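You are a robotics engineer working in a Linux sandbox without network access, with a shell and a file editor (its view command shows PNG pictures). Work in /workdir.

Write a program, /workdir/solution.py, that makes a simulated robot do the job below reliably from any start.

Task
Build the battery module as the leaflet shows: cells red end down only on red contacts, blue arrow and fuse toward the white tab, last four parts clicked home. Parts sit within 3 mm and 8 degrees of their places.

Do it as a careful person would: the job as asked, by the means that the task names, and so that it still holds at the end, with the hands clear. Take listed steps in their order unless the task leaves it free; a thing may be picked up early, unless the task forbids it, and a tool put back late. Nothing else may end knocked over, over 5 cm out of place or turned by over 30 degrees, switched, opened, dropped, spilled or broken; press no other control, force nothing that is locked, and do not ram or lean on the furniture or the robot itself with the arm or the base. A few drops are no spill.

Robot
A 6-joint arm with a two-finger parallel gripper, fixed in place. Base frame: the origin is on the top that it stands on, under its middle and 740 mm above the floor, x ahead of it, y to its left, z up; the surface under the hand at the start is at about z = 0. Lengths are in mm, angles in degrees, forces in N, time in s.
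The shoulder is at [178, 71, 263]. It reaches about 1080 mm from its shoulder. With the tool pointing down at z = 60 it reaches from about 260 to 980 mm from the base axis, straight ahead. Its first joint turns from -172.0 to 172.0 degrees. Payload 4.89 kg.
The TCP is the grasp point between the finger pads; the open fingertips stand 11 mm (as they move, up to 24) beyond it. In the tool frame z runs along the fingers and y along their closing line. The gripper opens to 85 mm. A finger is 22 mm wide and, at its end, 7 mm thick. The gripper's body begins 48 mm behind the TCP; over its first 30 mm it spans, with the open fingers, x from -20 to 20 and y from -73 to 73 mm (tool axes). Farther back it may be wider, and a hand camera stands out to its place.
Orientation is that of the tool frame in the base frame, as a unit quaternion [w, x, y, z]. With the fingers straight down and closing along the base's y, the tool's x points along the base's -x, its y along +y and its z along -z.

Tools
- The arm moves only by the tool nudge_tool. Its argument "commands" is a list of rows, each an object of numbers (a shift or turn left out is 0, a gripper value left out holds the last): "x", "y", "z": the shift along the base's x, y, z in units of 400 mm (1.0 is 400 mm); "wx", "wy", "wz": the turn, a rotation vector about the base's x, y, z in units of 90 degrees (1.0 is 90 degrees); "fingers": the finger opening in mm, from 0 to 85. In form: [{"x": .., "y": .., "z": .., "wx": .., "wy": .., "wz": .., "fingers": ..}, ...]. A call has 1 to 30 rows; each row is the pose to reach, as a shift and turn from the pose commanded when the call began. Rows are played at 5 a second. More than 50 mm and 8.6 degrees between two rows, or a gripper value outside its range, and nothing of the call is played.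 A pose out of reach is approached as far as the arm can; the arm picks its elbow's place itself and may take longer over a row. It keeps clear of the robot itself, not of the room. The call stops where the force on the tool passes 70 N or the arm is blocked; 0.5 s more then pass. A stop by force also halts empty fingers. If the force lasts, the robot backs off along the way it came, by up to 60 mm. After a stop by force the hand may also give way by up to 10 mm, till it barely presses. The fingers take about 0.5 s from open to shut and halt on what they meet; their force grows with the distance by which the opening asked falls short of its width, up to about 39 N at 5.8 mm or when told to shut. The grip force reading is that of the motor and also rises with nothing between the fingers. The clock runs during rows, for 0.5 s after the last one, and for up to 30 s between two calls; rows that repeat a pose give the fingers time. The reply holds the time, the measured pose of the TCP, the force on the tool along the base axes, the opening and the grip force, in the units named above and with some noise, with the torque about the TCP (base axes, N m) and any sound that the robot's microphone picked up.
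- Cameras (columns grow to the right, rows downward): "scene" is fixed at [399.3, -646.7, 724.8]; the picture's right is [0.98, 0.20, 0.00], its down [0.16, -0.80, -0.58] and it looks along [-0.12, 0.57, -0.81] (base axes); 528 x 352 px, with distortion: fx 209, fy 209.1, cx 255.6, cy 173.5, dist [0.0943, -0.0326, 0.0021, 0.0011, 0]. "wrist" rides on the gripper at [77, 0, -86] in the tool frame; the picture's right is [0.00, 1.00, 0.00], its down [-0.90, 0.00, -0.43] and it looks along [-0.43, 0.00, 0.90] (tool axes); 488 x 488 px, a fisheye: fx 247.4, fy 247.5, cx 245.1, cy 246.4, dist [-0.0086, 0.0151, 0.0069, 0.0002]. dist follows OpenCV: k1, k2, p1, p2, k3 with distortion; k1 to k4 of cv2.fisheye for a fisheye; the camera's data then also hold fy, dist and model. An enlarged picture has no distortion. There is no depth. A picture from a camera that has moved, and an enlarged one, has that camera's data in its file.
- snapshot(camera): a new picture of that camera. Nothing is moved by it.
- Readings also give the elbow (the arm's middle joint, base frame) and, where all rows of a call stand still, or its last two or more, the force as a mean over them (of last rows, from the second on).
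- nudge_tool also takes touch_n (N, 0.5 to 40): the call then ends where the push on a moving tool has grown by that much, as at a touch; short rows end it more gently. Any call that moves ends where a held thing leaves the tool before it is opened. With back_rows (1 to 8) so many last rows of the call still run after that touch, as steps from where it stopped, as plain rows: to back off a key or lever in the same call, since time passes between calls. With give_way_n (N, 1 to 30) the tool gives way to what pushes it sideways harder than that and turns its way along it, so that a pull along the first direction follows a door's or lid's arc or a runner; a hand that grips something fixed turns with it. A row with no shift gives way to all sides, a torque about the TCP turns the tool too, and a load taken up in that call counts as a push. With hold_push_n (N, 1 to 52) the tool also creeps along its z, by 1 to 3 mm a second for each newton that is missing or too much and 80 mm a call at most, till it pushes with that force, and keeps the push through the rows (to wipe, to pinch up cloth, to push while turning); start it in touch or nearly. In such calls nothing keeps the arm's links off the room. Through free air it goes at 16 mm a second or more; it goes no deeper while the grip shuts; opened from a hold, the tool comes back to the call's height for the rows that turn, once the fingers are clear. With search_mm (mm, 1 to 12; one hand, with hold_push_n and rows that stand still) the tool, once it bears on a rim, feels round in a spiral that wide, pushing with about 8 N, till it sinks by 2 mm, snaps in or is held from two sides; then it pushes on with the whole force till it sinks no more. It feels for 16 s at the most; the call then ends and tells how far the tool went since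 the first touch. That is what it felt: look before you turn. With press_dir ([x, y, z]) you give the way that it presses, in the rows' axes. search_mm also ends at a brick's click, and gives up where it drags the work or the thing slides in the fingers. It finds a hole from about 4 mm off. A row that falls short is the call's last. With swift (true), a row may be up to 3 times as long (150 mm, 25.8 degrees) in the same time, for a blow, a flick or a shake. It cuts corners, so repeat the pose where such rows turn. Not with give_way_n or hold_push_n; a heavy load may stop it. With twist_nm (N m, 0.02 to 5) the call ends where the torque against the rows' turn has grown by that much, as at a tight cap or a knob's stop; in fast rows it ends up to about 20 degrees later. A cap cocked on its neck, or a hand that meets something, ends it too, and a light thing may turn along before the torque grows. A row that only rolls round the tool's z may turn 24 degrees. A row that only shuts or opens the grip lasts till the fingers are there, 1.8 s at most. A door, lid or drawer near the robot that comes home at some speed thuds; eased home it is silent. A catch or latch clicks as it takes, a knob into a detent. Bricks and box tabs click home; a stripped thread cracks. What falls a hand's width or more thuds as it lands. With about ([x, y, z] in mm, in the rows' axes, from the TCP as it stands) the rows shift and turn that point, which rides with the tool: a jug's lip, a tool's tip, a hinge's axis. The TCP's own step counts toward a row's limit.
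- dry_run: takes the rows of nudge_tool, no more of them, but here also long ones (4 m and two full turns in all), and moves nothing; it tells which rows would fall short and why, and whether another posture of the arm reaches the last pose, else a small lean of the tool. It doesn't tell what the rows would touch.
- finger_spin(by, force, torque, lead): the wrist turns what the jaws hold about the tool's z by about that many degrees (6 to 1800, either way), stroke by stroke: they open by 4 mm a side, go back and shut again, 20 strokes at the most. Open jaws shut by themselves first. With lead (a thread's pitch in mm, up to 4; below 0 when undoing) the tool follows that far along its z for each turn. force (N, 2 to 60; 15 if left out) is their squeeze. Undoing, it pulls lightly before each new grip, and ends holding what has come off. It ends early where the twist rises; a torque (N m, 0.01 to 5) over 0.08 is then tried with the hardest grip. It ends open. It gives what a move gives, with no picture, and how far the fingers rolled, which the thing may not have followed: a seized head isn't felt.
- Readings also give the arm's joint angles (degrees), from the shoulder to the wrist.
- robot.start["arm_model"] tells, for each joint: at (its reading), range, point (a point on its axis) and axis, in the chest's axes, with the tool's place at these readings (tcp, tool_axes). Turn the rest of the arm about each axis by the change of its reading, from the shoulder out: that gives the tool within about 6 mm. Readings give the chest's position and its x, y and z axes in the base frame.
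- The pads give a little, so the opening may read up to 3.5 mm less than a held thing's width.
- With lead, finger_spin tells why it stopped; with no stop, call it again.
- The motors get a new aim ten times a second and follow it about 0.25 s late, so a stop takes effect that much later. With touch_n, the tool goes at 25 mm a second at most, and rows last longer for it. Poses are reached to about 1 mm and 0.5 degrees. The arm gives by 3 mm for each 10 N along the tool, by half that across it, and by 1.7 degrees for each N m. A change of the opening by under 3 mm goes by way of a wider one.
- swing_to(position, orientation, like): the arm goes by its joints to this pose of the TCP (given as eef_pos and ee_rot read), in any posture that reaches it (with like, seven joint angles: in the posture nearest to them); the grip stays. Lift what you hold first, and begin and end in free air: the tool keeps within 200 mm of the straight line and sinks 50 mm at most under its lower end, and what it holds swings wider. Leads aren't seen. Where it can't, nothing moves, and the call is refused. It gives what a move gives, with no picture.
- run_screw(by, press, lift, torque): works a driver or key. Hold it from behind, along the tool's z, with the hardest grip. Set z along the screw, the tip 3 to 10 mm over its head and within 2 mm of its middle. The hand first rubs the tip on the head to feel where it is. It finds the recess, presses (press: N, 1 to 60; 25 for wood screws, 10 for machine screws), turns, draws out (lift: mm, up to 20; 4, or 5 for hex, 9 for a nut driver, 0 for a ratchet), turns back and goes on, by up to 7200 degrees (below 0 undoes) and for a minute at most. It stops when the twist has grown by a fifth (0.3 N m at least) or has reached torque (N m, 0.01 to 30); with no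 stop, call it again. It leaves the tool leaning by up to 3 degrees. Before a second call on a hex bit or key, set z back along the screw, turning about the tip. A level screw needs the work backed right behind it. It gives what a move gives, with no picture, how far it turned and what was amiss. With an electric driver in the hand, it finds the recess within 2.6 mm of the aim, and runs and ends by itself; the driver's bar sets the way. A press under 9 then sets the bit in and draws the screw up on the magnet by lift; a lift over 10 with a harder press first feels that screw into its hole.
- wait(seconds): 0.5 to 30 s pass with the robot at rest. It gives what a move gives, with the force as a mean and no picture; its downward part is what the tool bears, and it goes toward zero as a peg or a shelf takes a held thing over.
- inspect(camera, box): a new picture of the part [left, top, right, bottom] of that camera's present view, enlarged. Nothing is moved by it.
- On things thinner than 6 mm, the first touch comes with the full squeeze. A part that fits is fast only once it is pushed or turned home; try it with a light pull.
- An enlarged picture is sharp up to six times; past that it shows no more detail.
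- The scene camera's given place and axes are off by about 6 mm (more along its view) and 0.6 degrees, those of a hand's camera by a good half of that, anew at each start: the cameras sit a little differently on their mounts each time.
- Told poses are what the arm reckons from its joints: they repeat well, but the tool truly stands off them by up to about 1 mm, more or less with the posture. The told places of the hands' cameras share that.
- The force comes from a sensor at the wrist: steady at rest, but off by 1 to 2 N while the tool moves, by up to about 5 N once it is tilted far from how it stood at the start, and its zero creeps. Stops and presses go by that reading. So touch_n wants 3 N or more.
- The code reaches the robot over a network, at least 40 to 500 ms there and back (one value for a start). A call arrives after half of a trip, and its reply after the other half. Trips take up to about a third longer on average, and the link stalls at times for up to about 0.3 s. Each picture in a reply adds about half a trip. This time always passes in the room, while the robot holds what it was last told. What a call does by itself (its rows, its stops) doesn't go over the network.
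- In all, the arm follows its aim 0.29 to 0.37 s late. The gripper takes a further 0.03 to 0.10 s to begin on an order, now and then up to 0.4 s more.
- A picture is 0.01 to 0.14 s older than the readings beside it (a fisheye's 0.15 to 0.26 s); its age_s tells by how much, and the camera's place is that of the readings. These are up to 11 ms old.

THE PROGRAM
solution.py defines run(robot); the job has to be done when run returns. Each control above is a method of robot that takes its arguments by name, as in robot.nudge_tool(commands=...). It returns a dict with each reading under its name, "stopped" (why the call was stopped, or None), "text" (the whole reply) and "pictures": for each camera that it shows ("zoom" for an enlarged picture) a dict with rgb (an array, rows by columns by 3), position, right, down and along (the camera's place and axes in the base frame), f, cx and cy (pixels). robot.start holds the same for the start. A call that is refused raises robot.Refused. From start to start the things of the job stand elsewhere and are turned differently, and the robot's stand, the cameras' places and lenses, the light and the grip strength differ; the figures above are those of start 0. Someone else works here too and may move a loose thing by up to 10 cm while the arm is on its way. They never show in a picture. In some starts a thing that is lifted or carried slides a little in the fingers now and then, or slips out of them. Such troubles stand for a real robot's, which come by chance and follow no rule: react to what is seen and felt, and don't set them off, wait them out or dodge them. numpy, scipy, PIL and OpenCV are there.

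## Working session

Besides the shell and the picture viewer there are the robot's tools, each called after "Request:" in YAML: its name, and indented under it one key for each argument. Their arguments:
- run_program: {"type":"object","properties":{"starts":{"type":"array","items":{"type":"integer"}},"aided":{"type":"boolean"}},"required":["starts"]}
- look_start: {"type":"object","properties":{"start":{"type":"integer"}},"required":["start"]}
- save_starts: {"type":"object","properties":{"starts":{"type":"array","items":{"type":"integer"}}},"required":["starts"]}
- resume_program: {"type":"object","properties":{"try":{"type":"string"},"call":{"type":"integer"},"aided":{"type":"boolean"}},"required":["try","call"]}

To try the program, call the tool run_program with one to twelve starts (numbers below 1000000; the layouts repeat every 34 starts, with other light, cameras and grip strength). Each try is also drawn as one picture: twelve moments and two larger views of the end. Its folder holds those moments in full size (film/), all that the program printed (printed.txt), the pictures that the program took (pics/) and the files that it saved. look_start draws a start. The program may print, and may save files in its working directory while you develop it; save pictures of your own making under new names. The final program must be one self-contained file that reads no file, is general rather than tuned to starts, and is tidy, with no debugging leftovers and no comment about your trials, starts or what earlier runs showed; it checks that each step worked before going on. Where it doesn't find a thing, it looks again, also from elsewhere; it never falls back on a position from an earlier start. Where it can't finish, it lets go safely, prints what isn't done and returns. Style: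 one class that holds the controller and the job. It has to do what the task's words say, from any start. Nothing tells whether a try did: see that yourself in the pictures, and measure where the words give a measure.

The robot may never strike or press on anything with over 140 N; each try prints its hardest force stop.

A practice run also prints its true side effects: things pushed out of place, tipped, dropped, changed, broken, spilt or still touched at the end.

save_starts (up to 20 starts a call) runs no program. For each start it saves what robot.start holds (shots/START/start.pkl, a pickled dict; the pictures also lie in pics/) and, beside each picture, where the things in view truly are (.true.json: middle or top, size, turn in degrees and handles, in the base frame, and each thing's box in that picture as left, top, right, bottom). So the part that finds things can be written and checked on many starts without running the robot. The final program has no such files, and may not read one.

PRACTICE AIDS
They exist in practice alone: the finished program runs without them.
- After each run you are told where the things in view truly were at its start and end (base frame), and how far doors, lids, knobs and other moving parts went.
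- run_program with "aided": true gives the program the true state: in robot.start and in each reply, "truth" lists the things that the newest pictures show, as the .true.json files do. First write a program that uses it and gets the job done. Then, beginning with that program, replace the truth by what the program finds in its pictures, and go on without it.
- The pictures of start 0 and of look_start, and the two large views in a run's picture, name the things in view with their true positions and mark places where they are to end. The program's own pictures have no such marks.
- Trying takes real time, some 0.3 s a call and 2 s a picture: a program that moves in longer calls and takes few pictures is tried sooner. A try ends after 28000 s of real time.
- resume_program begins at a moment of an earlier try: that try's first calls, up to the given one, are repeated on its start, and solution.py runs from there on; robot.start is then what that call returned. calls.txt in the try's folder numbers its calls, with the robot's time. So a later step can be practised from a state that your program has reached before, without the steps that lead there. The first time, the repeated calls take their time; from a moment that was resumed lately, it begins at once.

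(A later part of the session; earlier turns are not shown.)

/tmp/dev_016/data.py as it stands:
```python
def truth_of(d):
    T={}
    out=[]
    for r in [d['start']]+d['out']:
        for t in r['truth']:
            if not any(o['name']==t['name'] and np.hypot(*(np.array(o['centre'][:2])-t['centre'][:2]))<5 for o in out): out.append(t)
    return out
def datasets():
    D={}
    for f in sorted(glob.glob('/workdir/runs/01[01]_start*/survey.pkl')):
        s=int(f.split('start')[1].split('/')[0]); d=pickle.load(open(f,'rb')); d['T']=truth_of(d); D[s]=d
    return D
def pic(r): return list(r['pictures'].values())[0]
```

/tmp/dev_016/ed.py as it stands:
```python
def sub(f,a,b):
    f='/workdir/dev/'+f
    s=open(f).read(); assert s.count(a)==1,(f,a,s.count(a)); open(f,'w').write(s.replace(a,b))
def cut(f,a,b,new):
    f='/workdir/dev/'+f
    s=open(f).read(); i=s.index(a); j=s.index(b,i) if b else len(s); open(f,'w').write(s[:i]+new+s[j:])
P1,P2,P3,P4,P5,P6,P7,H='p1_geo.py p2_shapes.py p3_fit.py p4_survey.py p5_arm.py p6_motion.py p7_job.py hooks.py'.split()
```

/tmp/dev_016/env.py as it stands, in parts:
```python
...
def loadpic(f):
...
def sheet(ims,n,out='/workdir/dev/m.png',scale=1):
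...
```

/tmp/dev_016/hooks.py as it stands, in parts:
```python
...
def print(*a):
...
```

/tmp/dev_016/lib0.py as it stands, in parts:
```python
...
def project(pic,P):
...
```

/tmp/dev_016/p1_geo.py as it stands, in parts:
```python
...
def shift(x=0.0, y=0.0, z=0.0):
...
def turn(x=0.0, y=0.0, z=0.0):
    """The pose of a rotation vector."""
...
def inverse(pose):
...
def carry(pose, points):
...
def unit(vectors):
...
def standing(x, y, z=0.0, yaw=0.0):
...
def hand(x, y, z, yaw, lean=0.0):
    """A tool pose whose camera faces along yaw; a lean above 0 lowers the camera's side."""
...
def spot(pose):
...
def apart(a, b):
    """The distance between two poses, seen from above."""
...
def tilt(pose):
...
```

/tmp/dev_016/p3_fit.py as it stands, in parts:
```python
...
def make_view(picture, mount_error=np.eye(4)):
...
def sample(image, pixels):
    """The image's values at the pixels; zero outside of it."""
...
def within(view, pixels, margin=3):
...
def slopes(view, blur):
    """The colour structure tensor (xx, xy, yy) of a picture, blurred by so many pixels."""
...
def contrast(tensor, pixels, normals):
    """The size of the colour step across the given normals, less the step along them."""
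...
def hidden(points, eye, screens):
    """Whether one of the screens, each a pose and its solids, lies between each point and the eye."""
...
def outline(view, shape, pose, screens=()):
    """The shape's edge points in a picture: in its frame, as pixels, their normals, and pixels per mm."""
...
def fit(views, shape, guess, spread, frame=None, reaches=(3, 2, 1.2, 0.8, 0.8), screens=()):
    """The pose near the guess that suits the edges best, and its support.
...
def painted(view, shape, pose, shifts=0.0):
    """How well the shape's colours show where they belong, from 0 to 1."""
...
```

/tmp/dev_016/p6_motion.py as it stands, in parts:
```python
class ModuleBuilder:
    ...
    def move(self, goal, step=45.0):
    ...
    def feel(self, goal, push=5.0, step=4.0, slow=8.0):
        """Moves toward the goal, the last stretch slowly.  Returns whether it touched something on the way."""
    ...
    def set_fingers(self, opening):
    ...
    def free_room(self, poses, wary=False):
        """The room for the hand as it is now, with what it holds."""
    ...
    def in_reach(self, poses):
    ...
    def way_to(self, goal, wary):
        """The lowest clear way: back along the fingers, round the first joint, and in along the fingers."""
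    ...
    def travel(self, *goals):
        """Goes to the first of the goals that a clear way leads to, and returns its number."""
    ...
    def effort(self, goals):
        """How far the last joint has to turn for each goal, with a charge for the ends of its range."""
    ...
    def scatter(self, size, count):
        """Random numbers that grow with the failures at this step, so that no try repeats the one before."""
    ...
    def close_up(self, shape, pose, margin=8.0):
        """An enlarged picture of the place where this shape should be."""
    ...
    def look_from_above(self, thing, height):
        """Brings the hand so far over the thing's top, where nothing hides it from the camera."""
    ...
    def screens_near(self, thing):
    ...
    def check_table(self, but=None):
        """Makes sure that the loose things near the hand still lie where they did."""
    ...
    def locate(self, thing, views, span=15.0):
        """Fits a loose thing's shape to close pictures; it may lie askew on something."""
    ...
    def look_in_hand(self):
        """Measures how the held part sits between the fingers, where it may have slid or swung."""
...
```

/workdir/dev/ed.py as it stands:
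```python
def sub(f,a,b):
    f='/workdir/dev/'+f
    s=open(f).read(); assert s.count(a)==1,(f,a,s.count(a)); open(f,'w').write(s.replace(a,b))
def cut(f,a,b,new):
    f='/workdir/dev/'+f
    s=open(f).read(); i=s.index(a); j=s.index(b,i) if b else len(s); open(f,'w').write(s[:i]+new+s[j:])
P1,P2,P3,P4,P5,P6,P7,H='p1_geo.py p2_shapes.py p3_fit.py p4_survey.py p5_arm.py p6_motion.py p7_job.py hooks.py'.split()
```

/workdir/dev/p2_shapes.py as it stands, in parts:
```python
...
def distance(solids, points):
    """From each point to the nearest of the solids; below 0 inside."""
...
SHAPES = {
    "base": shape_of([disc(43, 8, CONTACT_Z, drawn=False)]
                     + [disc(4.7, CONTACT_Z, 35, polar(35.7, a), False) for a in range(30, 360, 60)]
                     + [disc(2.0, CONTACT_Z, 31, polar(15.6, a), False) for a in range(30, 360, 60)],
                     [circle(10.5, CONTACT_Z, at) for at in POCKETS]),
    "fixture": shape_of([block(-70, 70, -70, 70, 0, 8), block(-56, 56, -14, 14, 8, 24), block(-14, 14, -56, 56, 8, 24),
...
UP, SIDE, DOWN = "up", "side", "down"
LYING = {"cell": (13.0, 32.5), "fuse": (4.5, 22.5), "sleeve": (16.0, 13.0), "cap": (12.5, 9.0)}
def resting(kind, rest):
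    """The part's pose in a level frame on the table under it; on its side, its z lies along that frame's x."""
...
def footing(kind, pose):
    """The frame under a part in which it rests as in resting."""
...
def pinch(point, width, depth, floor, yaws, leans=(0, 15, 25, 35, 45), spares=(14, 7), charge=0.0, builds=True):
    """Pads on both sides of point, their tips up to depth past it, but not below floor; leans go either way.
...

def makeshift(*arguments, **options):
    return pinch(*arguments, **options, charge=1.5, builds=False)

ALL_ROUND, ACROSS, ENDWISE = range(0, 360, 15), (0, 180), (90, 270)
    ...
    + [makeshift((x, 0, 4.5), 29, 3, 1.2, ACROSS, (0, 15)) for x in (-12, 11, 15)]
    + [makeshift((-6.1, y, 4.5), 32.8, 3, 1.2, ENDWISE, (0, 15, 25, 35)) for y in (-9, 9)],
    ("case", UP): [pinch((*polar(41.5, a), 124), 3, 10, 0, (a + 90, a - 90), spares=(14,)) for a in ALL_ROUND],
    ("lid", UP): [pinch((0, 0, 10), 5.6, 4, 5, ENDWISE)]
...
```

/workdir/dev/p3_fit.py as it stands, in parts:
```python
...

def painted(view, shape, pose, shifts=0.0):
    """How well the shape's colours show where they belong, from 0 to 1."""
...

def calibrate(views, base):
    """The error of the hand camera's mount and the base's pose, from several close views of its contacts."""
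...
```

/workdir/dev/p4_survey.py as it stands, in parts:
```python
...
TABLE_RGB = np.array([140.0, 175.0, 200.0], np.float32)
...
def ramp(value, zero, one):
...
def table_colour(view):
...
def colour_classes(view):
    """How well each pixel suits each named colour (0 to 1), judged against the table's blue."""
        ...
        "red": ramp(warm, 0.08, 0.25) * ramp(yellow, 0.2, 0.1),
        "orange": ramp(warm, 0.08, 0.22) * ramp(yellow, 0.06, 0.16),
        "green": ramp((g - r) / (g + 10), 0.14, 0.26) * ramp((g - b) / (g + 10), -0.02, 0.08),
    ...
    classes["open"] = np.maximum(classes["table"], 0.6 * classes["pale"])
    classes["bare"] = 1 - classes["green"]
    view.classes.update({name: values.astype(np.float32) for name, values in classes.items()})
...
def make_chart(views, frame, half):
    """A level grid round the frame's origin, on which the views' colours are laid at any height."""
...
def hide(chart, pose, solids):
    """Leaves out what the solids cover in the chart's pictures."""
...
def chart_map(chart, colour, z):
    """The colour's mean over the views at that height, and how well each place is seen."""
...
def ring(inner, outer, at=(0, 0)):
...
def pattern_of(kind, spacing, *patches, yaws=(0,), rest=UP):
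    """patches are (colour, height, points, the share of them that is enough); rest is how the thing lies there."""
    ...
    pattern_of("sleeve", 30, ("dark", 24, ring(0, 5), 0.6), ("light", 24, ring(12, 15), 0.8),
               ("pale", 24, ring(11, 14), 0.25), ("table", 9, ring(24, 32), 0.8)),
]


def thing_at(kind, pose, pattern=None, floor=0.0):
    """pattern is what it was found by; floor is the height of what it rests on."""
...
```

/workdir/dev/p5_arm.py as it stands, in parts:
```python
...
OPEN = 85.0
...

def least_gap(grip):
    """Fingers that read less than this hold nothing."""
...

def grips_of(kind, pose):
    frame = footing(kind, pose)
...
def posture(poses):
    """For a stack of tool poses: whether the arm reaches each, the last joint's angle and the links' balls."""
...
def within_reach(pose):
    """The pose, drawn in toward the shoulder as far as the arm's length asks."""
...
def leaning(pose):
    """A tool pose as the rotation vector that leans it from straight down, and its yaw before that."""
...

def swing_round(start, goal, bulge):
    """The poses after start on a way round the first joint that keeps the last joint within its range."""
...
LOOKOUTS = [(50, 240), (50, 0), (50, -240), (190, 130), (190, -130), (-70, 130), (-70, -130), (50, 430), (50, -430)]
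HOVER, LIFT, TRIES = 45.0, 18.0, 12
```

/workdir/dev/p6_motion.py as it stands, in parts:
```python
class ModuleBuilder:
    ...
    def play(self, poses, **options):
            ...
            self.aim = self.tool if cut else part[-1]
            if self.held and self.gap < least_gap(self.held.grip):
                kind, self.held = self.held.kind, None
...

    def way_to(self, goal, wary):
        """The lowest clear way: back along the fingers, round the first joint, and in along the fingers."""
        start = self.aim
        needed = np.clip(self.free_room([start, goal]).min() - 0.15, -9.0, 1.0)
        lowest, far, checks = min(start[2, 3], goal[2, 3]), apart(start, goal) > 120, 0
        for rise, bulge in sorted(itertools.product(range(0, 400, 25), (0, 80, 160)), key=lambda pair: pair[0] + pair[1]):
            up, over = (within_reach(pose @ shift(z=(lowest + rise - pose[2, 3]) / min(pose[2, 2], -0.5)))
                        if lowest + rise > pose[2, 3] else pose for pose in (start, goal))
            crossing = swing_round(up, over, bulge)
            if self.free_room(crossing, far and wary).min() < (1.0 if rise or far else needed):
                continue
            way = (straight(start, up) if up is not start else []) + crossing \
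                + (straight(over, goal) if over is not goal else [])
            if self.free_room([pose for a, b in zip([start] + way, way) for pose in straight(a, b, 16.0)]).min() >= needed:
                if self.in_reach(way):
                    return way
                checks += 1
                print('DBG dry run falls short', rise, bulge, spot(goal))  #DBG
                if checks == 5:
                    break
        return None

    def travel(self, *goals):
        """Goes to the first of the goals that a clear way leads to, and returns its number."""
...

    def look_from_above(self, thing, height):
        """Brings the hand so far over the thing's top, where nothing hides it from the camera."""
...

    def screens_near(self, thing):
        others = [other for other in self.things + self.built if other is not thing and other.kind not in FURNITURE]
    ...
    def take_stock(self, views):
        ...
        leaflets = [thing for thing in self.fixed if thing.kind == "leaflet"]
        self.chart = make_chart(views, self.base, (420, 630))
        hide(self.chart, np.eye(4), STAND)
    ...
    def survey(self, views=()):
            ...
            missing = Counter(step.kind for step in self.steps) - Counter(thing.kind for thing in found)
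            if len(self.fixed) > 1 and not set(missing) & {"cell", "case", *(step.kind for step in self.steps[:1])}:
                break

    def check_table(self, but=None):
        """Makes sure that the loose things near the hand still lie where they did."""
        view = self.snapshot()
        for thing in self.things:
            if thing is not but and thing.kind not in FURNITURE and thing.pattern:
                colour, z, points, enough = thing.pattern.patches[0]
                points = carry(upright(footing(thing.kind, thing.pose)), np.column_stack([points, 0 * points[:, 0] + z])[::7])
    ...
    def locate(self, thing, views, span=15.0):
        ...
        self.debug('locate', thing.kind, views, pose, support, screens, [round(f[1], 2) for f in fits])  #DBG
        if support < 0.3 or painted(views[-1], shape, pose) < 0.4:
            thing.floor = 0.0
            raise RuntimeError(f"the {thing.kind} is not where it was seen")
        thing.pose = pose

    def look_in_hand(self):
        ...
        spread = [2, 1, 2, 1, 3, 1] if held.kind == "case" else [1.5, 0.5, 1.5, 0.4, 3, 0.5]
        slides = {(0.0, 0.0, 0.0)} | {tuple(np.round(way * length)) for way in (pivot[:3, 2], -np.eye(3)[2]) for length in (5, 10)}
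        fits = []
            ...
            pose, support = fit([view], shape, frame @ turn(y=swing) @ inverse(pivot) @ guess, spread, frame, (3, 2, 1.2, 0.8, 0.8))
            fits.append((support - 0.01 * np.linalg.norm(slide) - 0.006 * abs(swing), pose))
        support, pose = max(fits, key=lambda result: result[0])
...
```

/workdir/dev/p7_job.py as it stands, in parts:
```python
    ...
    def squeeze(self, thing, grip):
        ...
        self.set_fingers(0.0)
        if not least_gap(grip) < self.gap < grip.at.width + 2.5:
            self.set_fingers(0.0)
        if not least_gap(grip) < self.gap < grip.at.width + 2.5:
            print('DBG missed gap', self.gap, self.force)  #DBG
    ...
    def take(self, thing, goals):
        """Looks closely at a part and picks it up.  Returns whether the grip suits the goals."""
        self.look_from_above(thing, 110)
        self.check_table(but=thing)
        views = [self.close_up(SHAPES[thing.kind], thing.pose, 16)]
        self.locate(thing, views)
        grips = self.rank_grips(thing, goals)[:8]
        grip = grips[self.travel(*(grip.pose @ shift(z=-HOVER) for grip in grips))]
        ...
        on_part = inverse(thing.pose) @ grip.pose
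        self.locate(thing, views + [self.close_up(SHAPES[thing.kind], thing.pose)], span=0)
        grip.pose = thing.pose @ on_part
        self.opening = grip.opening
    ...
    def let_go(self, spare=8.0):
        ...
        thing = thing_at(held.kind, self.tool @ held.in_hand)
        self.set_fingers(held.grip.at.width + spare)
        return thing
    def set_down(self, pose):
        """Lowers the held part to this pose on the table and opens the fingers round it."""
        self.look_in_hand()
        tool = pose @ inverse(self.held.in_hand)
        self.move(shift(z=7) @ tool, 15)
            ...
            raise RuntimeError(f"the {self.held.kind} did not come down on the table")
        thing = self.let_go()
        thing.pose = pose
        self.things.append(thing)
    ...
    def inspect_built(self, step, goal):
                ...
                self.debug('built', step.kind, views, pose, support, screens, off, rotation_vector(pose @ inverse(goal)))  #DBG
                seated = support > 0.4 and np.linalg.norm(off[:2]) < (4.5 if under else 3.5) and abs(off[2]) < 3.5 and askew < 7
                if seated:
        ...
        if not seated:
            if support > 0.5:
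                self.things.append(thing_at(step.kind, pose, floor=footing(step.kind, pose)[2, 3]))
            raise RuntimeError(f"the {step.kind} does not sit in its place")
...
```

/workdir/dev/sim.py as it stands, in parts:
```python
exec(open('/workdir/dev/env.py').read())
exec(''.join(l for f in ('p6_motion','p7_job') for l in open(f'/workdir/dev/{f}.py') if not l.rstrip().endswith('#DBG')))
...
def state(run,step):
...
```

```bash
cd /workdir; cat > /tmp/e.py <<'EOF'
exec(open('/workdir/dev/ed.py').read())
sub(P2,'''for y in (-9, 9)],''','''for y in (-9, 9)]
    + [makeshift((0, 0, 4.5), 36, 3, 1.2, [a for a in ALL_ROUND if a % 90 in (30, 45, 60)], spares=(20,), charge=3)],''')
sub(P2,'''def makeshift(*arguments, **options):
    return pinch(*arguments, **options, charge=1.5, builds=False)''','''def makeshift(*arguments, charge=1.5, **options):
    return pinch(*arguments, **options, charge=charge, builds=False)''')
cut(P5,'def least_gap','def grips_of','''def holds(grip, gap):
    """Whether fingers that read this gap have the part between them."""
    vague = 0.0 if grip.at.builds else 6.0
    return max(grip.at.width - 4.5 - vague, grip.at.width / 3) < gap < grip.at.width + 2.5 + vague


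''')
sub(P6,'if self.held and self.gap < least_gap(self.held.grip):','if self.held and self.gap < self.held.grip.at.width and not holds(self.held.grip, self.gap):')
sub(P7,'''        if not least_gap(grip) < self.gap < grip.at.width + 2.5:
            self.set_fingers(0.0)
        if not least_gap(grip) < self.gap < grip.at.width + 2.5:''','''        if not holds(grip, self.gap):
            self.set_fingers(0.0)
        if not holds(grip, self.gap):''')
# paint with screens, scan with heights
cut(P3,'def painted','def calibrate','''def painted(view, shape, pose, screens=(), shifts=0.0):
    """How well the shape's colours show where they belong, from 0 to 1."""
    shares = []
    for colour, points in shape.paint:
        points = carry(pose, points)
        points = points[~hidden(points, spot(view.pose), [(pose, shape.solids), *screens])]
        if len(points):
            shares.append(sample(colour_classes(view)[colour], project(view, points + shifts)).mean(axis=-1))
    return np.mean(shares, axis=0) if shares else 1.0


def scan(views, shape, poses, span, step, screens=(), heights=(0.0,)):
    """The best of the poses, each tried on a grid of shifts."""
    ticks = np.arange(-span, span + step / 2, step)
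    shifts = np.array(list(itertools.product(ticks, ticks, heights)))
    best = (-1.0, poses[0])
    for pose in poses:
        score = np.zeros(len(shifts))
        for view in views:
            points, _, normals, scale = outline(view, shape, pose, [*screens, *view.screens])
            if len(points):
                pixels = project(view, carry(pose, points) + shifts[:, None])
                size = contrast(slopes(view, 0.6 * step * scale), pixels, normals)
                score += np.mean(size / (size + 0.1), axis=1) + 0.3 * painted(view, shape, pose, screens, shifts[:, None])
        if score.max() > best[0]:
            best = (score.max(), shift(*shifts[score.argmax()]) @ pose)
    return best[1]


def fit_freely(views, shape, middle, screens):
    """The pose and support of a shape whose middle is within some 25 mm of this point, however it is turned."""
    fits, centring = [], shift(z=-shape.height / 2)
    for slope in np.arange(0, 181, 22.5):
        yaws = np.linspace(0, 360, max(1, round(20 * np.sin(np.radians(slope)))), endpoint=False)
        guesses = [standing(*middle, yaw) @ turn(y=slope) @ centring for yaw in yaws]
        start = scan(views, shape, guesses, 24, 4, screens, range(-20, 21, 5))
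        fits.append(fit(views, shape, start, [6, 6, 6, 12, 12, 12], start @ inverse(centring), (6, 5, 4, 3, 2, 1.2, 0.8, 0.8), screens))
    return max(fits, key=lambda result: result[1] + 0.3 * painted(views[0], shape, result[0], screens))


''')
open('/workdir/dev/'+P4,'a').write('''

def find_stray(chart, kind, known):
    """A part of this kind where its colour shows best outside of the known things, at any height; or None."""
    best, stray = 0.7, None
    for z in range(9, 140, 10):
        mean = cv2.blur(chart_map(chart, STRAY_COLOURS[kind], z), (5, 5))
        shares = mean[..., 0] / np.maximum(mean[..., 1], 0.5)
        points, shares = chart.points[shares > best] + [0, 0, z], shares[shares > best]
        for thing in known:
            shares *= distance(thing.solids, carry(inverse(thing.pose), points)) > 6
        if shares.any():
            best, point = shares.max(), points[shares.argmax()]
            floor = max(z - LYING[kind][0], 1.0)
            stray = thing_at(kind, standing(*point[:2], floor) @ resting(kind, SIDE), floor=floor)
            print('DBG stray', kind, point, best)  #DBG
    return stray
''')
sub(P4,'''("table", 9, ring(24, 32), 0.8)),
]
''','''("table", 9, ring(24, 32), 0.8)),
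    pattern_of("sleeve", 30, ("taken", 24, ring(0, 11), 0.9), ("table", 9, ring(27, 35), 0.8), rest=SIDE),
]
STRAY_COLOURS = {"cell": "green", "fuse": "orange", "cap": "blue"}
''')
sub(P4,'''    classes["bare"] =''','''    classes["taken"] = 1 - classes["table"]
    classes["bare"] =''')
sub(P6,'''*(step.kind for step in self.steps[:1])}:
                break
''','''*(step.kind for step in self.steps[:1])}:
                return
        chart = make_chart(views, self.base, CHART_SIZE)
        for thing in self.fixed + self.things:
            if thing.kind in ("leaflet", "board", "cell"):
                hide(chart, thing.pose, thing.solids)
        strays = [find_stray(chart, kind, self.fixed + self.things + self.built) for kind in missing if kind in STRAY_COLOURS]
        self.things += [stray for stray in strays if stray]
''')
sub(P6,'make_chart(views, self.base, (420, 630))','make_chart(views, self.base, CHART_SIZE)')
sub(P5,'HOVER, LIFT, TRIES','CHART_SIZE = (420, 630)\nHOVER, LIFT, TRIES')
cut(P6,'    def look_from_above','    def screens_near','''    def look_from_above(self, thing, anew=False):
        """Brings the hand over the thing, where nothing hides it from the camera; anew, to see it from another side."""
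        shape, eye = SHAPES[thing.kind], spot(self.aim @ self.mount)
        middle = carry(thing.pose, [0, 0, shape.height / 2])
        top = max(carry(thing.pose, rim)[:, 2].max() for solid in shape.solids for rim in (solid.lower, solid.upper))
        goals = [hand(*middle[:2], top, yaw, lean) @ shift(z=-110) for lean in (0, 15, -15, 30, -30, 45, -45)
                 for yaw in range(0, 360, 30)]
        self.opening = OPEN
        cost = self.effort(goals) + 15 * np.array([180 - tilt(goal) for goal in goals]) + self.scatter(60, len(goals))
        if anew:
            cost += [20 * max(110 - np.linalg.norm(spot(goal @ self.mount) - eye), 0) for goal in goals]
        ranked = [k for k in np.argsort(cost) if self.free_room([goals[k]])[0] >= 1][:24]
        ranked.sort(key=lambda k: cost[k] + 1500 * self.covered(thing, goals[k]))
        self.travel(*(goals[k] for k in ranked))

    def covered(self, thing, tool):
        """The share of the thing that others hide from the camera, with the tool at this pose."""
        rims = np.vstack([thing.solids[0].lower[::3], thing.solids[0].upper[::3]])
        return np.mean(hidden(carry(thing.pose, rims), spot(tool @ self.mount), self.screens_near(thing)))

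''')
sub(P6,'''        if support < 0.3 or painted(views[-1], shape, pose) < 0.4:
            thing.floor = 0.0
            raise RuntimeError(f"the {thing.kind} is not where it was seen")
        thing.pose = pose
''','''        return pose, support

    def examine(self, thing):
        """Goes over a loose thing and measures it; from two sides if it lies in some odd way.  Returns the pictures."""
        shape = SHAPES[thing.kind]
        self.look_from_above(thing)
        self.check_table(but=thing)
        views = [self.close_up(shape, thing.pose, 16)]
        pose, support = self.locate(thing, views)
        if thing.kind in LYING and (thing.floor or (self.failures and support < 0.7)):
            views = [self.close_up(shape, thing.pose, 40)]
            self.look_from_above(thing, anew=True)
            views.append(self.close_up(shape, thing.pose, 40))
            pose, support = fit_freely(views, shape, carry(thing.pose, [0, 0, shape.height / 2]), self.screens_near(thing))
            self.debug('free', thing.kind, views, pose, support, self.screens_near(thing))  #DBG
            thing.floor = footing(thing.kind, pose)[2, 3]
        self.confirm(thing, views[-1], pose, support)
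        return views

    def confirm(self, thing, view, pose, support):
        """Takes over a measured pose, if the thing's edges and colours bear it out."""
        if support < (0.6 if thing.kind == "cell" else 0.4) or painted(view, SHAPES[thing.kind], pose, self.screens_near(thing)) < 0.4:
            thing.floor = 0.0
            raise RuntimeError(f"the {thing.kind} is not where it was seen")
        thing.pose = pose
''')
sub(P7,'''        self.look_from_above(thing, 110)
        self.check_table(but=thing)
        views = [self.close_up(SHAPES[thing.kind], thing.pose, 16)]
        self.locate(thing, views)
''','''        views = self.examine(thing)
''')
sub(P7,'''        self.locate(thing, views + [self.close_up(SHAPES[thing.kind], thing.pose)], span=0)
''','''        if self.covered(thing, self.tool) < 0.4:
            views.append(self.close_up(SHAPES[thing.kind], thing.pose))
            self.confirm(thing, views[-1], *self.locate(thing, views, span=0))
''')
sub(P6,'for length in (5, 10)}','for length in (5, 10, 15, 20)}')
sub(P6,'support - 0.01 * np.linalg.norm(slide)','support - 0.007 * np.linalg.norm(slide)')
sub(P7,'seated = support > 0.4 and','seated = support > 0.56 and')
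sub(P7,'            if support > 0.5:\n                self.things.append','            if support > 0.56:\n                self.things.append')
cut(P7,'''        self.look_in_hand()
        tool = pose''','''        thing = self.let_go()
        thing.pose = pose''','''        doubt = 0.0 if self.held.grip.at.builds else 10.0
        if not doubt:
            self.look_in_hand()
        tool = pose @ inverse(self.held.in_hand)
        self.move(shift(z=7 + doubt) @ tool, 15)
        if not self.feel(shift(z=-4) @ tool, 3.5, slow=11 + doubt) or self.tool[2, 3] > tool[2, 3] + 4 + doubt:
            raise RuntimeError(f"the {self.held.kind} did not come down on the table")
''')
sub(P7,'self.set_fingers(held.grip.at.width + spare)','self.set_fingers(max(self.gap, held.grip.at.width) + spare)')
EOF
python3 /tmp/e.py; cat > /tmp/a.py <<'EOF'
exec(open('/workdir/dev/sim.py').read())
s=state('016_start116',11); th=[t for t in s.things if t.kind=='fuse'][0]
th.pose=standing(53.6,-242.6,0,68)@resting('fuse',SIDE)
g=s.rank_grips(th,s.goals_for(s.steps[0]));print(len(g));show(g)
s.aim=hand(84,-291,104,120,30)
for x in g[:4]: print(leaning(x.pose), s.way_to(x.pose@shift(z=-HOVER),False) is not None)
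import re,collections
R=collections.defaultdict(list)
for d in sorted(glob.glob('/workdir/runs/016*')):
    for l in open(d+'/log.txt'):
        m=re.match(r'DBG (\d+) t\d+ (locate) ([a-z ]+) (\d\.\d+)',l)
        if m: R[m[3]].append((float(m[4]),d[-3:],int(m[1])))
for k,v in R.items(): print(k,len(v),sorted(v)[:8])
EOF
python3 /tmp/a.py
```

```text
11
   pt [0.  0.  4.5] w 36 lean -45 open 56 room 1.13 suits False cost 8.77
   pt [0.  0.  4.5] w 36 lean -35 open 56 room 0.81 suits False cost 9.47
   pt [0.  0.  4.5] w 36 lean 35 open 56 room 0.81 suits False cost 10.56
   pt [0.  0.  4.5] w 36 lean -25 open 56 room 0.46 suits False cost 11.21
   pt [0.  0.  4.5] w 36 lean -45 open 56 room 0.50 suits False cost 11.95
(array([41.42, 17.58,  0.  ]), -67.0) True
(array([32.22, 13.68,  0.  ]), -67.0) True
(array([32.22, 13.68,  0.  ]), 113.0) True
(array([23.01,  9.77,  0.  ]), -67.0) True
cell 317 [(0.0, '116', 14), (0.82, '108', 14), (0.82, '108', 59), (0.83, '108', 21), (0.83, '108', 47), (0.83, '116', 20), (0.83, '132', 14), (0.84, '103', 6)]
bus plate 24 [(0.45, '103', 49), (0.79, '129', 43), (0.8, '119', 65), (0.8, '123', 46), (0.81, '119', 66), (0.82, '107', 44), (0.82, '116', 49), (0.82, '118', 49)]
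sleeve 26 [(0.59, '129', 53), (0.62, '118', 54), (0.63, '129', 52), (0.65, '123', 54), (0.65, '124', 51), (0.66, '107', 51), (0.66, '118', 53), (0.67, '107', 52)]
board 20 [(0.79, '116', 58), (0.8, '116', 57), (0.81, '123', 57), (0.81, '124', 55), (0.82, '123', 58), (0.83, '119', 74), (0.83, '124', 54), (0.84, '107', 55)]
cap 24 [(0.84, '132', 59), (0.86, '129', 63), (0.86, '129', 64), (0.88, '119', 78), (0.88, '123', 62), (0.88, '124', 59), (0.89, '118', 64), (0.9, '116', 62)]
fuse 41 [(0.76, '116', 69), (0.82, '129', 71), (0.84, '118', 69), (0.84, '118', 70), (0.84, '118', 74), (0.84, '119', 90), (0.85, '118', 68), (0.85, '118', 73)]
case 15 [(0.04, '124', 66), (0.5, '129', 78), (0.53, '119', 94), (0.54, '107', 67), (0.55, '124', 67), (0.56, '107', 68), (0.59, '119', 93), (0.59, '124', 68)]
lid 19 [(0.43, '103', 77), (0.43, '103', 78), (0.58, '124', 78), (0.59, '124', 77), (0.62, '124', 74), (0.62, '124', 75), (0.67, '124', 76), (0.69, '124', 73)]
```

```bash
cd /workdir; cat > /tmp/e.py <<'EOF'
exec(open('/workdir/dev/ed.py').read())
cut(P6,'''            pose, support = fit_freely(''','''        self.confirm(thing, views[-1]''','''            pose, support = self.locate(thing, views)
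            free, merit = fit_freely(views, shape, carry(thing.pose, [0, 0, shape.height / 2]), self.screens_near(thing))
            self.debug('free', thing.kind, views, free, merit, self.screens_near(thing))  #DBG
            if merit > support + 0.05:
                pose, support = free, merit
                thing.floor = footing(thing.kind, pose)[2, 3]
''')
sub(P6,'''        if support < (0.6 if thing.kind == "cell" else 0.4) or painted(view, SHAPES[thing.kind], pose, self.screens_near(thing)) < 0.4:''',
'''        least = 0.6 if thing.kind in STRAY_COLOURS else 0.35
        if support < least or painted(view, SHAPES[thing.kind], pose, self.screens_near(thing)) < 0.4:''')
EOF
python3 /tmp/e.py; cat > /tmp/a.py <<'EOF'
exec(open('/workdir/dev/sim.py').read())
s=state('016_start119',11); th=[t for t in s.things if t.kind=='fuse'][0]
th.pose=standing(584,-80,0,180)@resting('fuse',SIDE)
goals=s.goals_for(s.steps[0])
s.aim=hand(584,-80,110,0)
g=s.rank_grips(th,goals);show(g,3)
g=[x for x in g if x.lean==38 and x.suits][0]
print(spot(g.pose))
s.things.remove(th); s.held=Record(kind='fuse',solids=th.solids,grip=g,in_hand=inverse(g.pose)@th.pose); s.aim=shift(z=18)@g.pose
print([(t.kind,spot(t.pose)) for t in s.things])
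for seat in s.seats_for('fuse',s.held.in_hand,g,goals):
    goal=shift(z=28)@seat@inverse(s.held.in_hand); print(spot(goal),leaning(goal),posture(np.array([s.aim,goal]))[1],s.way_to(goal,False) is not None)
    print(s.free_room([goal@shift(z=-d) for d in range(0,200,20)]), s.free_room([s.aim@shift(z=-d) for d in range(0,200,20)]))
EOF
python3 /tmp/a.py
```

```text
Traceback (most recent call last):
  File "/tmp/a.py", line 2, in <module>
    s=state('016_start119',11); th=[t for t in s.things if t.kind=='fuse'][0]
                                   ~~~~~~~~~~~~~~~~~~~~~~~~~~~~~~~~~~~~~~~^^^
IndexError: list index out of range
```

```bash
cd /workdir; sed -i "s/th=\[t for t in s.things if t.kind=='fuse'\]\[0\]/th=thing_at('fuse',np.eye(4));s.things.append(th)/; s/s.things.remove(th)/s.things.pop()/" /tmp/a.py; python3 /tmp/a.py; grep -E 'stock|STEP 11|Trouble|locate fuse' runs/016_start119/log.txt | cut -c1-170 | tail -32; grep -E 'stock' runs/016_start113/log.txt | cut -c1-170
```

```text
   pt [0.  0.  4.5] w 29 lean 30 open 43 room 3.00 suits True cost -1.85
   pt [0.  0.  4.5] w 29 lean 38 open 43 room 2.42 suits True cost -1.78
   pt [0.  0.  4.5] w 29 lean 30 open 36 room 3.00 suits True cost -1.26
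[575.56 -80.    26.59]
[('case', array([ 756.93, -382.61,    0.  ])), ('lid', array([ 183.61, -316.31,    0.  ])), ('rack', array([ 813.08, -202.35,    0.  ])), ('fuse block', array([ 294.28, -246.78,    0.  ])), ('rest', array([ 399.58, -309.29,    0.  ]))]
[ 550.02 -259.5   173.43] (array([51.99, -0.72,  0.  ]), -90.79666215589742) [-27.31  24.43] False
[1.3  2.02 3.   3.   3.   3.   3.   3.   3.   3.  ] [ 3.    3.    3.    3.    3.    3.    2.75  2.02 -9.   -9.  ]
[ 550.63 -215.33  173.43] (array([-51.99,   0.72,   0.  ]), 89.20333784410263) [ -27.31 -117.55] False
[1.3  2.66 3.   3.   3.   3.   3.   3.   3.   3.  ] [ 3.    3.    3.    3.    3.    3.    2.75  2.02 -9.   -9.  ]
DBG stock [('cell', 556, -393, 0.78), ('rack', 812, -204, 0.78), ('rest', 98, -168, 0.64)] missing {'fuse': 1}
DBG stock [('rack', 813, -202, 0.84)] missing {'fuse': 1}
Trouble: the cell has left the fingers.
DBG stock [('rack', 813, -202, 0.82)] missing {'fuse': 1}
Trouble: the cell has left the fingers.
DBG stock [('rack', 813, -202, 0.85)] missing {'fuse': 1}
Trouble: the cell has left the fingers.
DBG stock [('rack', 813, -202, 0.84)] missing {'fuse': 1}
Trouble: the cell does not sit in its place.
DBG stock [('fuse', 363, -151, 0.65)] missing {}
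Trouble: the cell has left the fingers.
DBG stock [('rack', 813, -202, 0.83)] missing {'fuse': 1}
Trouble: the cell has left the fingers.
DBG stock [('rack', 813, -202, 0.8)] missing {'fuse': 1}
DBG STEP 11 fuse t 890.5
Trouble: no fuse is to be seen.
DBG stock [('rack', 813, -202, 0.85)] missing {'fuse': 1}
DBG stock [('fuse', 363, -148, 0.84), ('rack', 813, -202, 0.79)] missing {}
DBG STEP 11 fuse t 910.2
DBG 81 t917 locate fuse 0.95 [ 367.5 -145.4    4.5] tilt 90.0 [0.95] | true-est [0.5 0.4 0.5] tilt 90 yaw -123.0
DBG 82 t922 locate fuse 0.86 [ 367.5 -145.4    4.5] tilt 90.0 [0.86] | true-est [0.5 0.4 0.5] tilt 90 yaw -123.0
DBG 84 t946 locate fuse 0.91 [584.  -80.    4.5] tilt 90.0 [0.91] | true-est [1.  1.  0.5] tilt 90 yaw -90.0
DBG 85 t950 locate fuse 0.90 [584.  -80.    4.5] tilt 90.0 [0.9] | true-est [1.  1.  0.5] tilt 90 yaw -90.0
Trouble: there is no clear way.
Trouble: the fuse has left the fingers.
DBG stock [('rack', 813, -202, 0.84)] missing {'fuse': 1}
DBG stock [('fuse', 639, -185, 0.56), ('rack', 813, -202, 0.78)] missing {}
DBG STEP 11 fuse t 984.1
DBG 86 t990 locate fuse 0.92 [ 645.6 -178.7    4.5] tilt 90.0 [0.92] | true-est [0.4 0.7 0.5] tilt 90 yaw 91.0
DBG 87 t995 locate fuse 0.93 [ 645.6 -178.9    4.5] tilt 90.0 [0.93] | true-est [0.4 0.9 0.5] tilt 90 yaw 91.0
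DBG 89 t1019 locate fuse 0.93 [523.8 -75.7   4.5] tilt 90.0 [0.93] | true-est [0.2 0.7 0.5] tilt 90 yaw 135.0
DBG 90 t1026 locate fuse 0.84 [523.8 -75.7   4.5] tilt 90.0 [0.84] | true-est [0.2 0.7 0.5] tilt 90 yaw 135.0
DBG stock [] missing {'fuse': 1}
DBG stock [] missing {'fuse': 1}
DBG stock [] missing {'fuse': 1}
DBG stock [] missing {'fuse': 1}
DBG stock [] missing {'fuse': 1}
DBG stock [] missing {'fuse': 1}
DBG stock [('cell', 991, -325, 0.79)] missing {'fuse': 1}
DBG stock [('fuse', 322, -138, 0.74)] missing {}
```

```bash
cd /workdir; cat > /tmp/b.py <<'EOF'
exec(open('/workdir/dev/env.py').read())
ims=[]
for run,p,n in (('016_start119',(367.5,-145.4,8),None),('016_start113',(315,-131,8),None),('016_start103',None,None)):
    if p is None: continue
    fs=sorted(glob.glob(f'/workdir/runs/{run}/pics/*_wrist.png'))[1:4]
    for f in fs:
        v=make_view(loadpic(f)); u=project(v,np.array(p,float)).round().astype(int)
        cl=colour_classes(v)
        for im in (v.rgb,np.dstack([cl['orange']*255,cl['red']*255,cl['table']*255]).astype(np.uint8)):
            a=np.pad(im,((60,60),(60,60),(0,0)))[max(u[1]+40,0):u[1]+80,max(u[0]+40,0):u[0]+80]
            ims.append(cv2.resize(a,(240,240),interpolation=cv2.INTER_NEAREST) if a.size else np.zeros((240,240,3),np.uint8))
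        if within(v,u): print(run,v.rgb[u[1],u[0]],table_colour(v))
sheet(ims,6)
EOF
python3 /tmp/b.py
```

```text
016_start119 [255 193 120] [170. 200. 217.]
016_start119 [255 225 170] [180. 212. 229.]
016_start119 [239 182 128] [161. 189. 204.]
016_start113 [255 204 145] [177. 207. 233.]
016_start113 [213 175 142] [171. 201. 227.]
016_start113 [253 157  81] [185. 215. 242.]
```

View /workdir/dev/m.png

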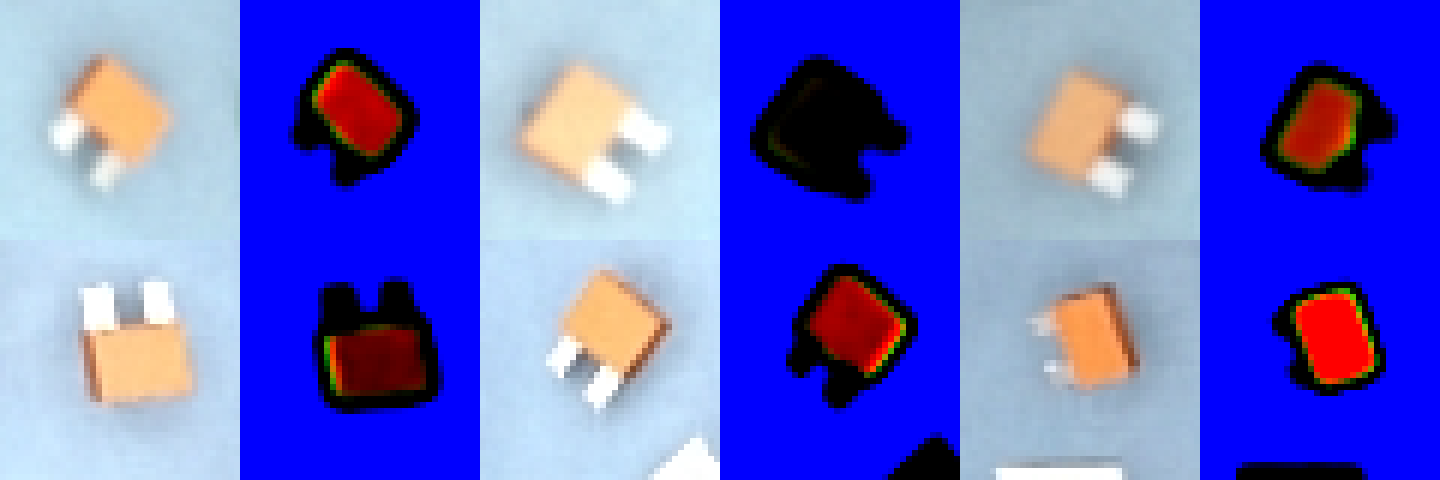

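```bash
cd /workdir; cat > /tmp/b.py <<'EOF'
exec(open('/workdir/dev/sim.py').read())
import collections
R=collections.defaultdict(list)
for d in sorted(glob.glob('/workdir/runs/01[016]_start*')):
    n=int(d.split('start')[1])%34; s=layout(n)
    for f in sorted(glob.glob(d+'/pics/*_wrist.png'))[:5]:
        v=make_view(loadpic(f))
        rgb=cv2.GaussianBlur(v.rgb.astype(np.float32),(0,0),0.7)/table_colour(v)*TABLE_RGB+1
        for t in s.things:
            c=np.array(t.true['centre'],float)
            if t.kind=='fuse': p=[*c[:2],9]
            elif t.kind=='bus plate': p=carry(t.pose,[-33,0,12])
            elif t.kind=='cap': p=[*c[:2],18]
            elif t.kind=='cell' and t.true['tilt']<10: p=c+[8,0,32]
            else: continue
            p=np.array(p,float); u=project(v,p)
            if unit(spot(v.pose)-p)[2]>0.7 and within(v,u) and u[1]<280:
                r,g,b=sample(rgb,u[None])[0]; R[t.kind].append(((r-g)/(r+20),(g-b)/(r+20),(r-b)/(r+20),(b-g)/(b+20),(b-r)/(b+20)))
for k,v in R.items(): print(k,len(v)); print(np.percentile(v,[0,2,5,10,25,50,75,90,95,98,100],axis=0).T)
EOF
python3 /tmp/b.py
```

```text
cap 94
[[-0.8  -0.71 -0.66 -0.64 -0.56 -0.49 -0.43 -0.39 -0.36 -0.31 -0.26]
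 [-1.47 -1.26 -1.23 -1.17 -1.06 -0.93 -0.83 -0.76 -0.71 -0.63 -0.57]
 [-2.27 -1.96 -1.87 -1.8  -1.62 -1.42 -1.27 -1.15 -1.1  -0.94 -0.83]
 [ 0.31  0.33  0.34  0.35  0.37  0.39  0.4   0.42  0.43  0.43  0.45]
 [ 0.45  0.49  0.52  0.53  0.56  0.59  0.62  0.64  0.65  0.66  0.69]]
cell 380
[[-0.49 -0.11 -0.02  0.13  0.28  0.41  0.48  0.54  0.57  0.6   0.63]
 [-0.18 -0.12 -0.09 -0.05 -0.02 -0.01  0.    0.01  0.01  0.06  0.38]
 [-0.4  -0.15 -0.06  0.1   0.27  0.4   0.48  0.54  0.57  0.6   0.64]
 [-0.36 -0.1  -0.03 -0.02 -0.    0.01  0.03  0.07  0.09  0.1   0.13]
 [-1.76 -1.52 -1.34 -1.19 -0.92 -0.68 -0.36 -0.12  0.05  0.13  0.28]]
bus plate 119
[[-0.1  -0.1  -0.08 -0.08 -0.06 -0.04 -0.02 -0.   -0.    0.    0.01]
 [-0.07 -0.06 -0.05 -0.02  0.01  0.03  0.06  0.08  0.09  0.1   0.11]
 [-0.17 -0.14 -0.12 -0.09 -0.05 -0.01  0.03  0.07  0.09  0.11  0.12]
 [-0.13 -0.12 -0.1  -0.09 -0.06 -0.03 -0.01  0.02  0.04  0.05  0.06]
 [-0.13 -0.12 -0.09 -0.08 -0.03  0.01  0.05  0.08  0.11  0.13  0.14]]
fuse 93
[[-0.13  0.05  0.11  0.17  0.24  0.3   0.36  0.41  0.43  0.45  0.46]
 [-0.13  0.05  0.09  0.13  0.17  0.22  0.25  0.29  0.3   0.31  0.33]
 [-0.26  0.16  0.23  0.3   0.43  0.52  0.61  0.69  0.71  0.73  0.79]
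 [-1.51 -1.12 -1.04 -0.93 -0.64 -0.46 -0.33 -0.19 -0.13 -0.06  0.1 ]
 [-3.67 -2.78 -2.45 -2.19 -1.53 -1.09 -0.76 -0.43 -0.3  -0.19  0.21]]
```

```bash
cd /workdir; cat > /tmp/e.py <<'EOF'
exec(open('/workdir/dev/ed.py').read())
sub(P4,'"orange": ramp(warm, 0.08, 0.22) * ramp(yellow, 0.06, 0.16),','"orange": ramp(warm + yellow, 0.14, 0.22) * ramp(warm, 0.0, 0.05) * ramp(yellow, 0.06, 0.13) * ramp(yellow, 0.5, 0.4),')
cut(P6,'    def way_to','    def travel','''    def way_to(self, goal, wary):
        """The lowest clear way: out and up, round the first joint, and down and in."""
        start = self.aim
        needed = np.clip(self.free_room([start, goal]).min() - 0.15, -9.0, 1.0 if wary else 0.7)
        lowest, far, checks = min(start[2, 3], goal[2, 3]), apart(start, goal) > 120, 0
        for rise, bulge, slant in sorted(itertools.product(range(0, 400, 25), (0, 80, 160), (400, 30)), key=lambda way: sum(way[:2])):
            up, down = (way_up(pose, lowest + rise, slant) for pose in (start, goal))
            crossing = swing_round(up[-1], down[-1], bulge)
            if self.free_room(crossing, far and wary).min() < (1.0 if rise or far else needed):
                continue
            way = joined(up) + crossing + joined(down[::-1])
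            if self.free_room(joined([start] + way, 16.0)).min() >= needed:
                if self.in_reach(way):
                    return way
                checks += 1
                print('DBG dry run falls short', rise, bulge, spot(goal))  #DBG
                if checks == 8:
                    break
        return None

''')
sub(P5,'def swing_round','''def joined(corners, step=45.0):
    """The poses after the first corner on the direct ways from each to the next."""
    return [pose for start, goal in zip(corners, corners[1:]) for pose in straight(start, goal, step)]


def way_up(pose, height, slant):
    """The corners of a way from the pose up to that height: back along the fingers by up to slant, then straight up."""
    corners = [pose]
    if height > pose[2, 3]:
        corners.append(pose @ shift(z=-min((pose[2, 3] - height) / min(pose[2, 2], -0.5), slant)))
        if height > corners[-1][2, 3] + 1:
            corners.append(shift(z=height - corners[-1][2, 3]) @ corners[-1])
        corners[-1] = within_reach(corners[-1])
    return corners


def swing_round''')
sub(P6,'''            if len(self.fixed) > 1 and not''','''            if count > min(self.failures, 8) and len(self.fixed) > 1 and not''')
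EOF
python3 /tmp/e.py; python3 /tmp/a.py; python3 dev/t_det.py 2>&1 | cut -c1-230
```

```text
   pt [0.  0.  4.5] w 29 lean 30 open 43 room 3.00 suits True cost -1.85
   pt [0.  0.  4.5] w 29 lean 38 open 43 room 2.42 suits True cost -1.78
   pt [0.  0.  4.5] w 29 lean 30 open 36 room 3.00 suits True cost -1.26
[575.56 -80.    26.59]
[('case', array([ 756.93, -382.61,    0.  ])), ('lid', array([ 183.61, -316.31,    0.  ])), ('rack', array([ 813.08, -202.35,    0.  ])), ('fuse block', array([ 294.28, -246.78,    0.  ])), ('rest', array([ 399.58, -309.29,    0.  ]))]
[ 550.02 -259.5   173.43] (array([51.99, -0.72,  0.  ]), -90.79666215589742) [-27.31  24.43] True
[1.3  2.02 3.   3.   3.   3.   3.   3.   3.   3.  ] [ 3.    3.    3.    3.    3.    3.    2.75  2.02 -9.   -9.  ]
[ 550.63 -215.33  173.43] (array([-51.99,   0.72,   0.  ]), 89.20333784410263) [ -27.31 -117.55] True
[1.3  2.66 3.   3.   3.   3.   3.   3.   3.   3.  ] [ 3.    3.    3.    3.    3.    3.    2.75  2.02 -9.   -9.  ]
35 base [1.0] off 4.1 5 cal 0.98 1.4 0.1 leaflet 0.99 | 2nd sleeve 1.00 [399. 327.] t 2.1 1.2 0.0 6.2
48 base [1.0] off 1.6 0 cal 0.98 1.0 -0.1 leaflet 0.99 | 2nd sleeve 0.82 [  81. -423.] t 2.0 1.3 0.0 5.2
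37 base [1.0] off 2.9 0 cal 0.98 1.1 0.3 leaflet 0.98 t 1.6 1.0 0.0 4.8
39 base [0.99] off 3.5 0 cal 0.99 1.5 -0.0 leaflet 0.99 | cell 0.98 e8 | 2nd sleeve 0.52 [183. 219.] t 1.4 1.1 0.0 6.1
40 base [0.99] off 3.4 0 cal 0.98 0.6 0.2 leaflet 0.99 t 2.1 1.1 0.0 5.1
45 base [1.0] off 5.7 0 cal 0.98 1.2 -0.4 leaflet 0.91 t 1.4 0.9 0.0 5.2
50 base [0.99] off 5.3 0 cal 0.98 1.9 -0.5 leaflet 0.99 | FALSE rest 0.92 [  85. -182.    4.] | MISSED board rest [750.0, -240.0, 5.0] | 2nd lid 0.72 [-123. -483.] | 2nd sleeve 0.95 [-27. 234.] t 1.4 1.0 0.0 3.9
51 base [0.99] off 2.2 0 cal 0.88 1.8 0.0 leaflet 0.99 | cell 0.97 e10 | rack 0.84 e4 | 2nd sleeve 0.70 [ -96. -447.] t 1.7 1.0 0.0 3.9
55 base [1.0] off 6.6 0 cal 0.98 1.6 0.4 leaflet 0.99 | rack 0.83 e3 t 1.5 1.1 0.1 6.0
56 base [1.0] off 0.6 5 cal 0.98 1.1 0.3 leaflet 1.00 | rack 0.83 e1 | 2nd sleeve 0.57 [ -6. 219.] t 1.7 1.2 0.0 5.2
58 base [0.99] off 4.2 0 cal 0.98 1.3 0.5 leaflet 0.99 | 2nd sleeve 0.59 [ 60. 354.] t 1.4 0.9 0.0 4.2
61 base [1.0] off 3.5 0 cal 0.98 2.5 -0.0 leaflet 0.99 | MISSED green battery cell [682.0, -59.0, 33.0] | MISSED green battery cell [621.0, -73.0, 33.0] | 2nd sleeve 1.00 [ 231. -222.] t 1.5 0.9 0.0 5.0
64 base [0.99, 0.18] off 2.0 0 cal 0.97 1.5 -0.2 leaflet 0.99 | cell 0.96 e9 | rack 0.83 e2 | 2nd sleeve 1.00 [ 399. -267.] t 1.8 1.2 0.1 6.3
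66 base [1.0] off 8.1 0 cal 0.98 1.0 -0.3 leaflet 0.99 | 2nd sleeve 0.66 [-216.   33.] t 1.4 0.9 0.0 3.6
```

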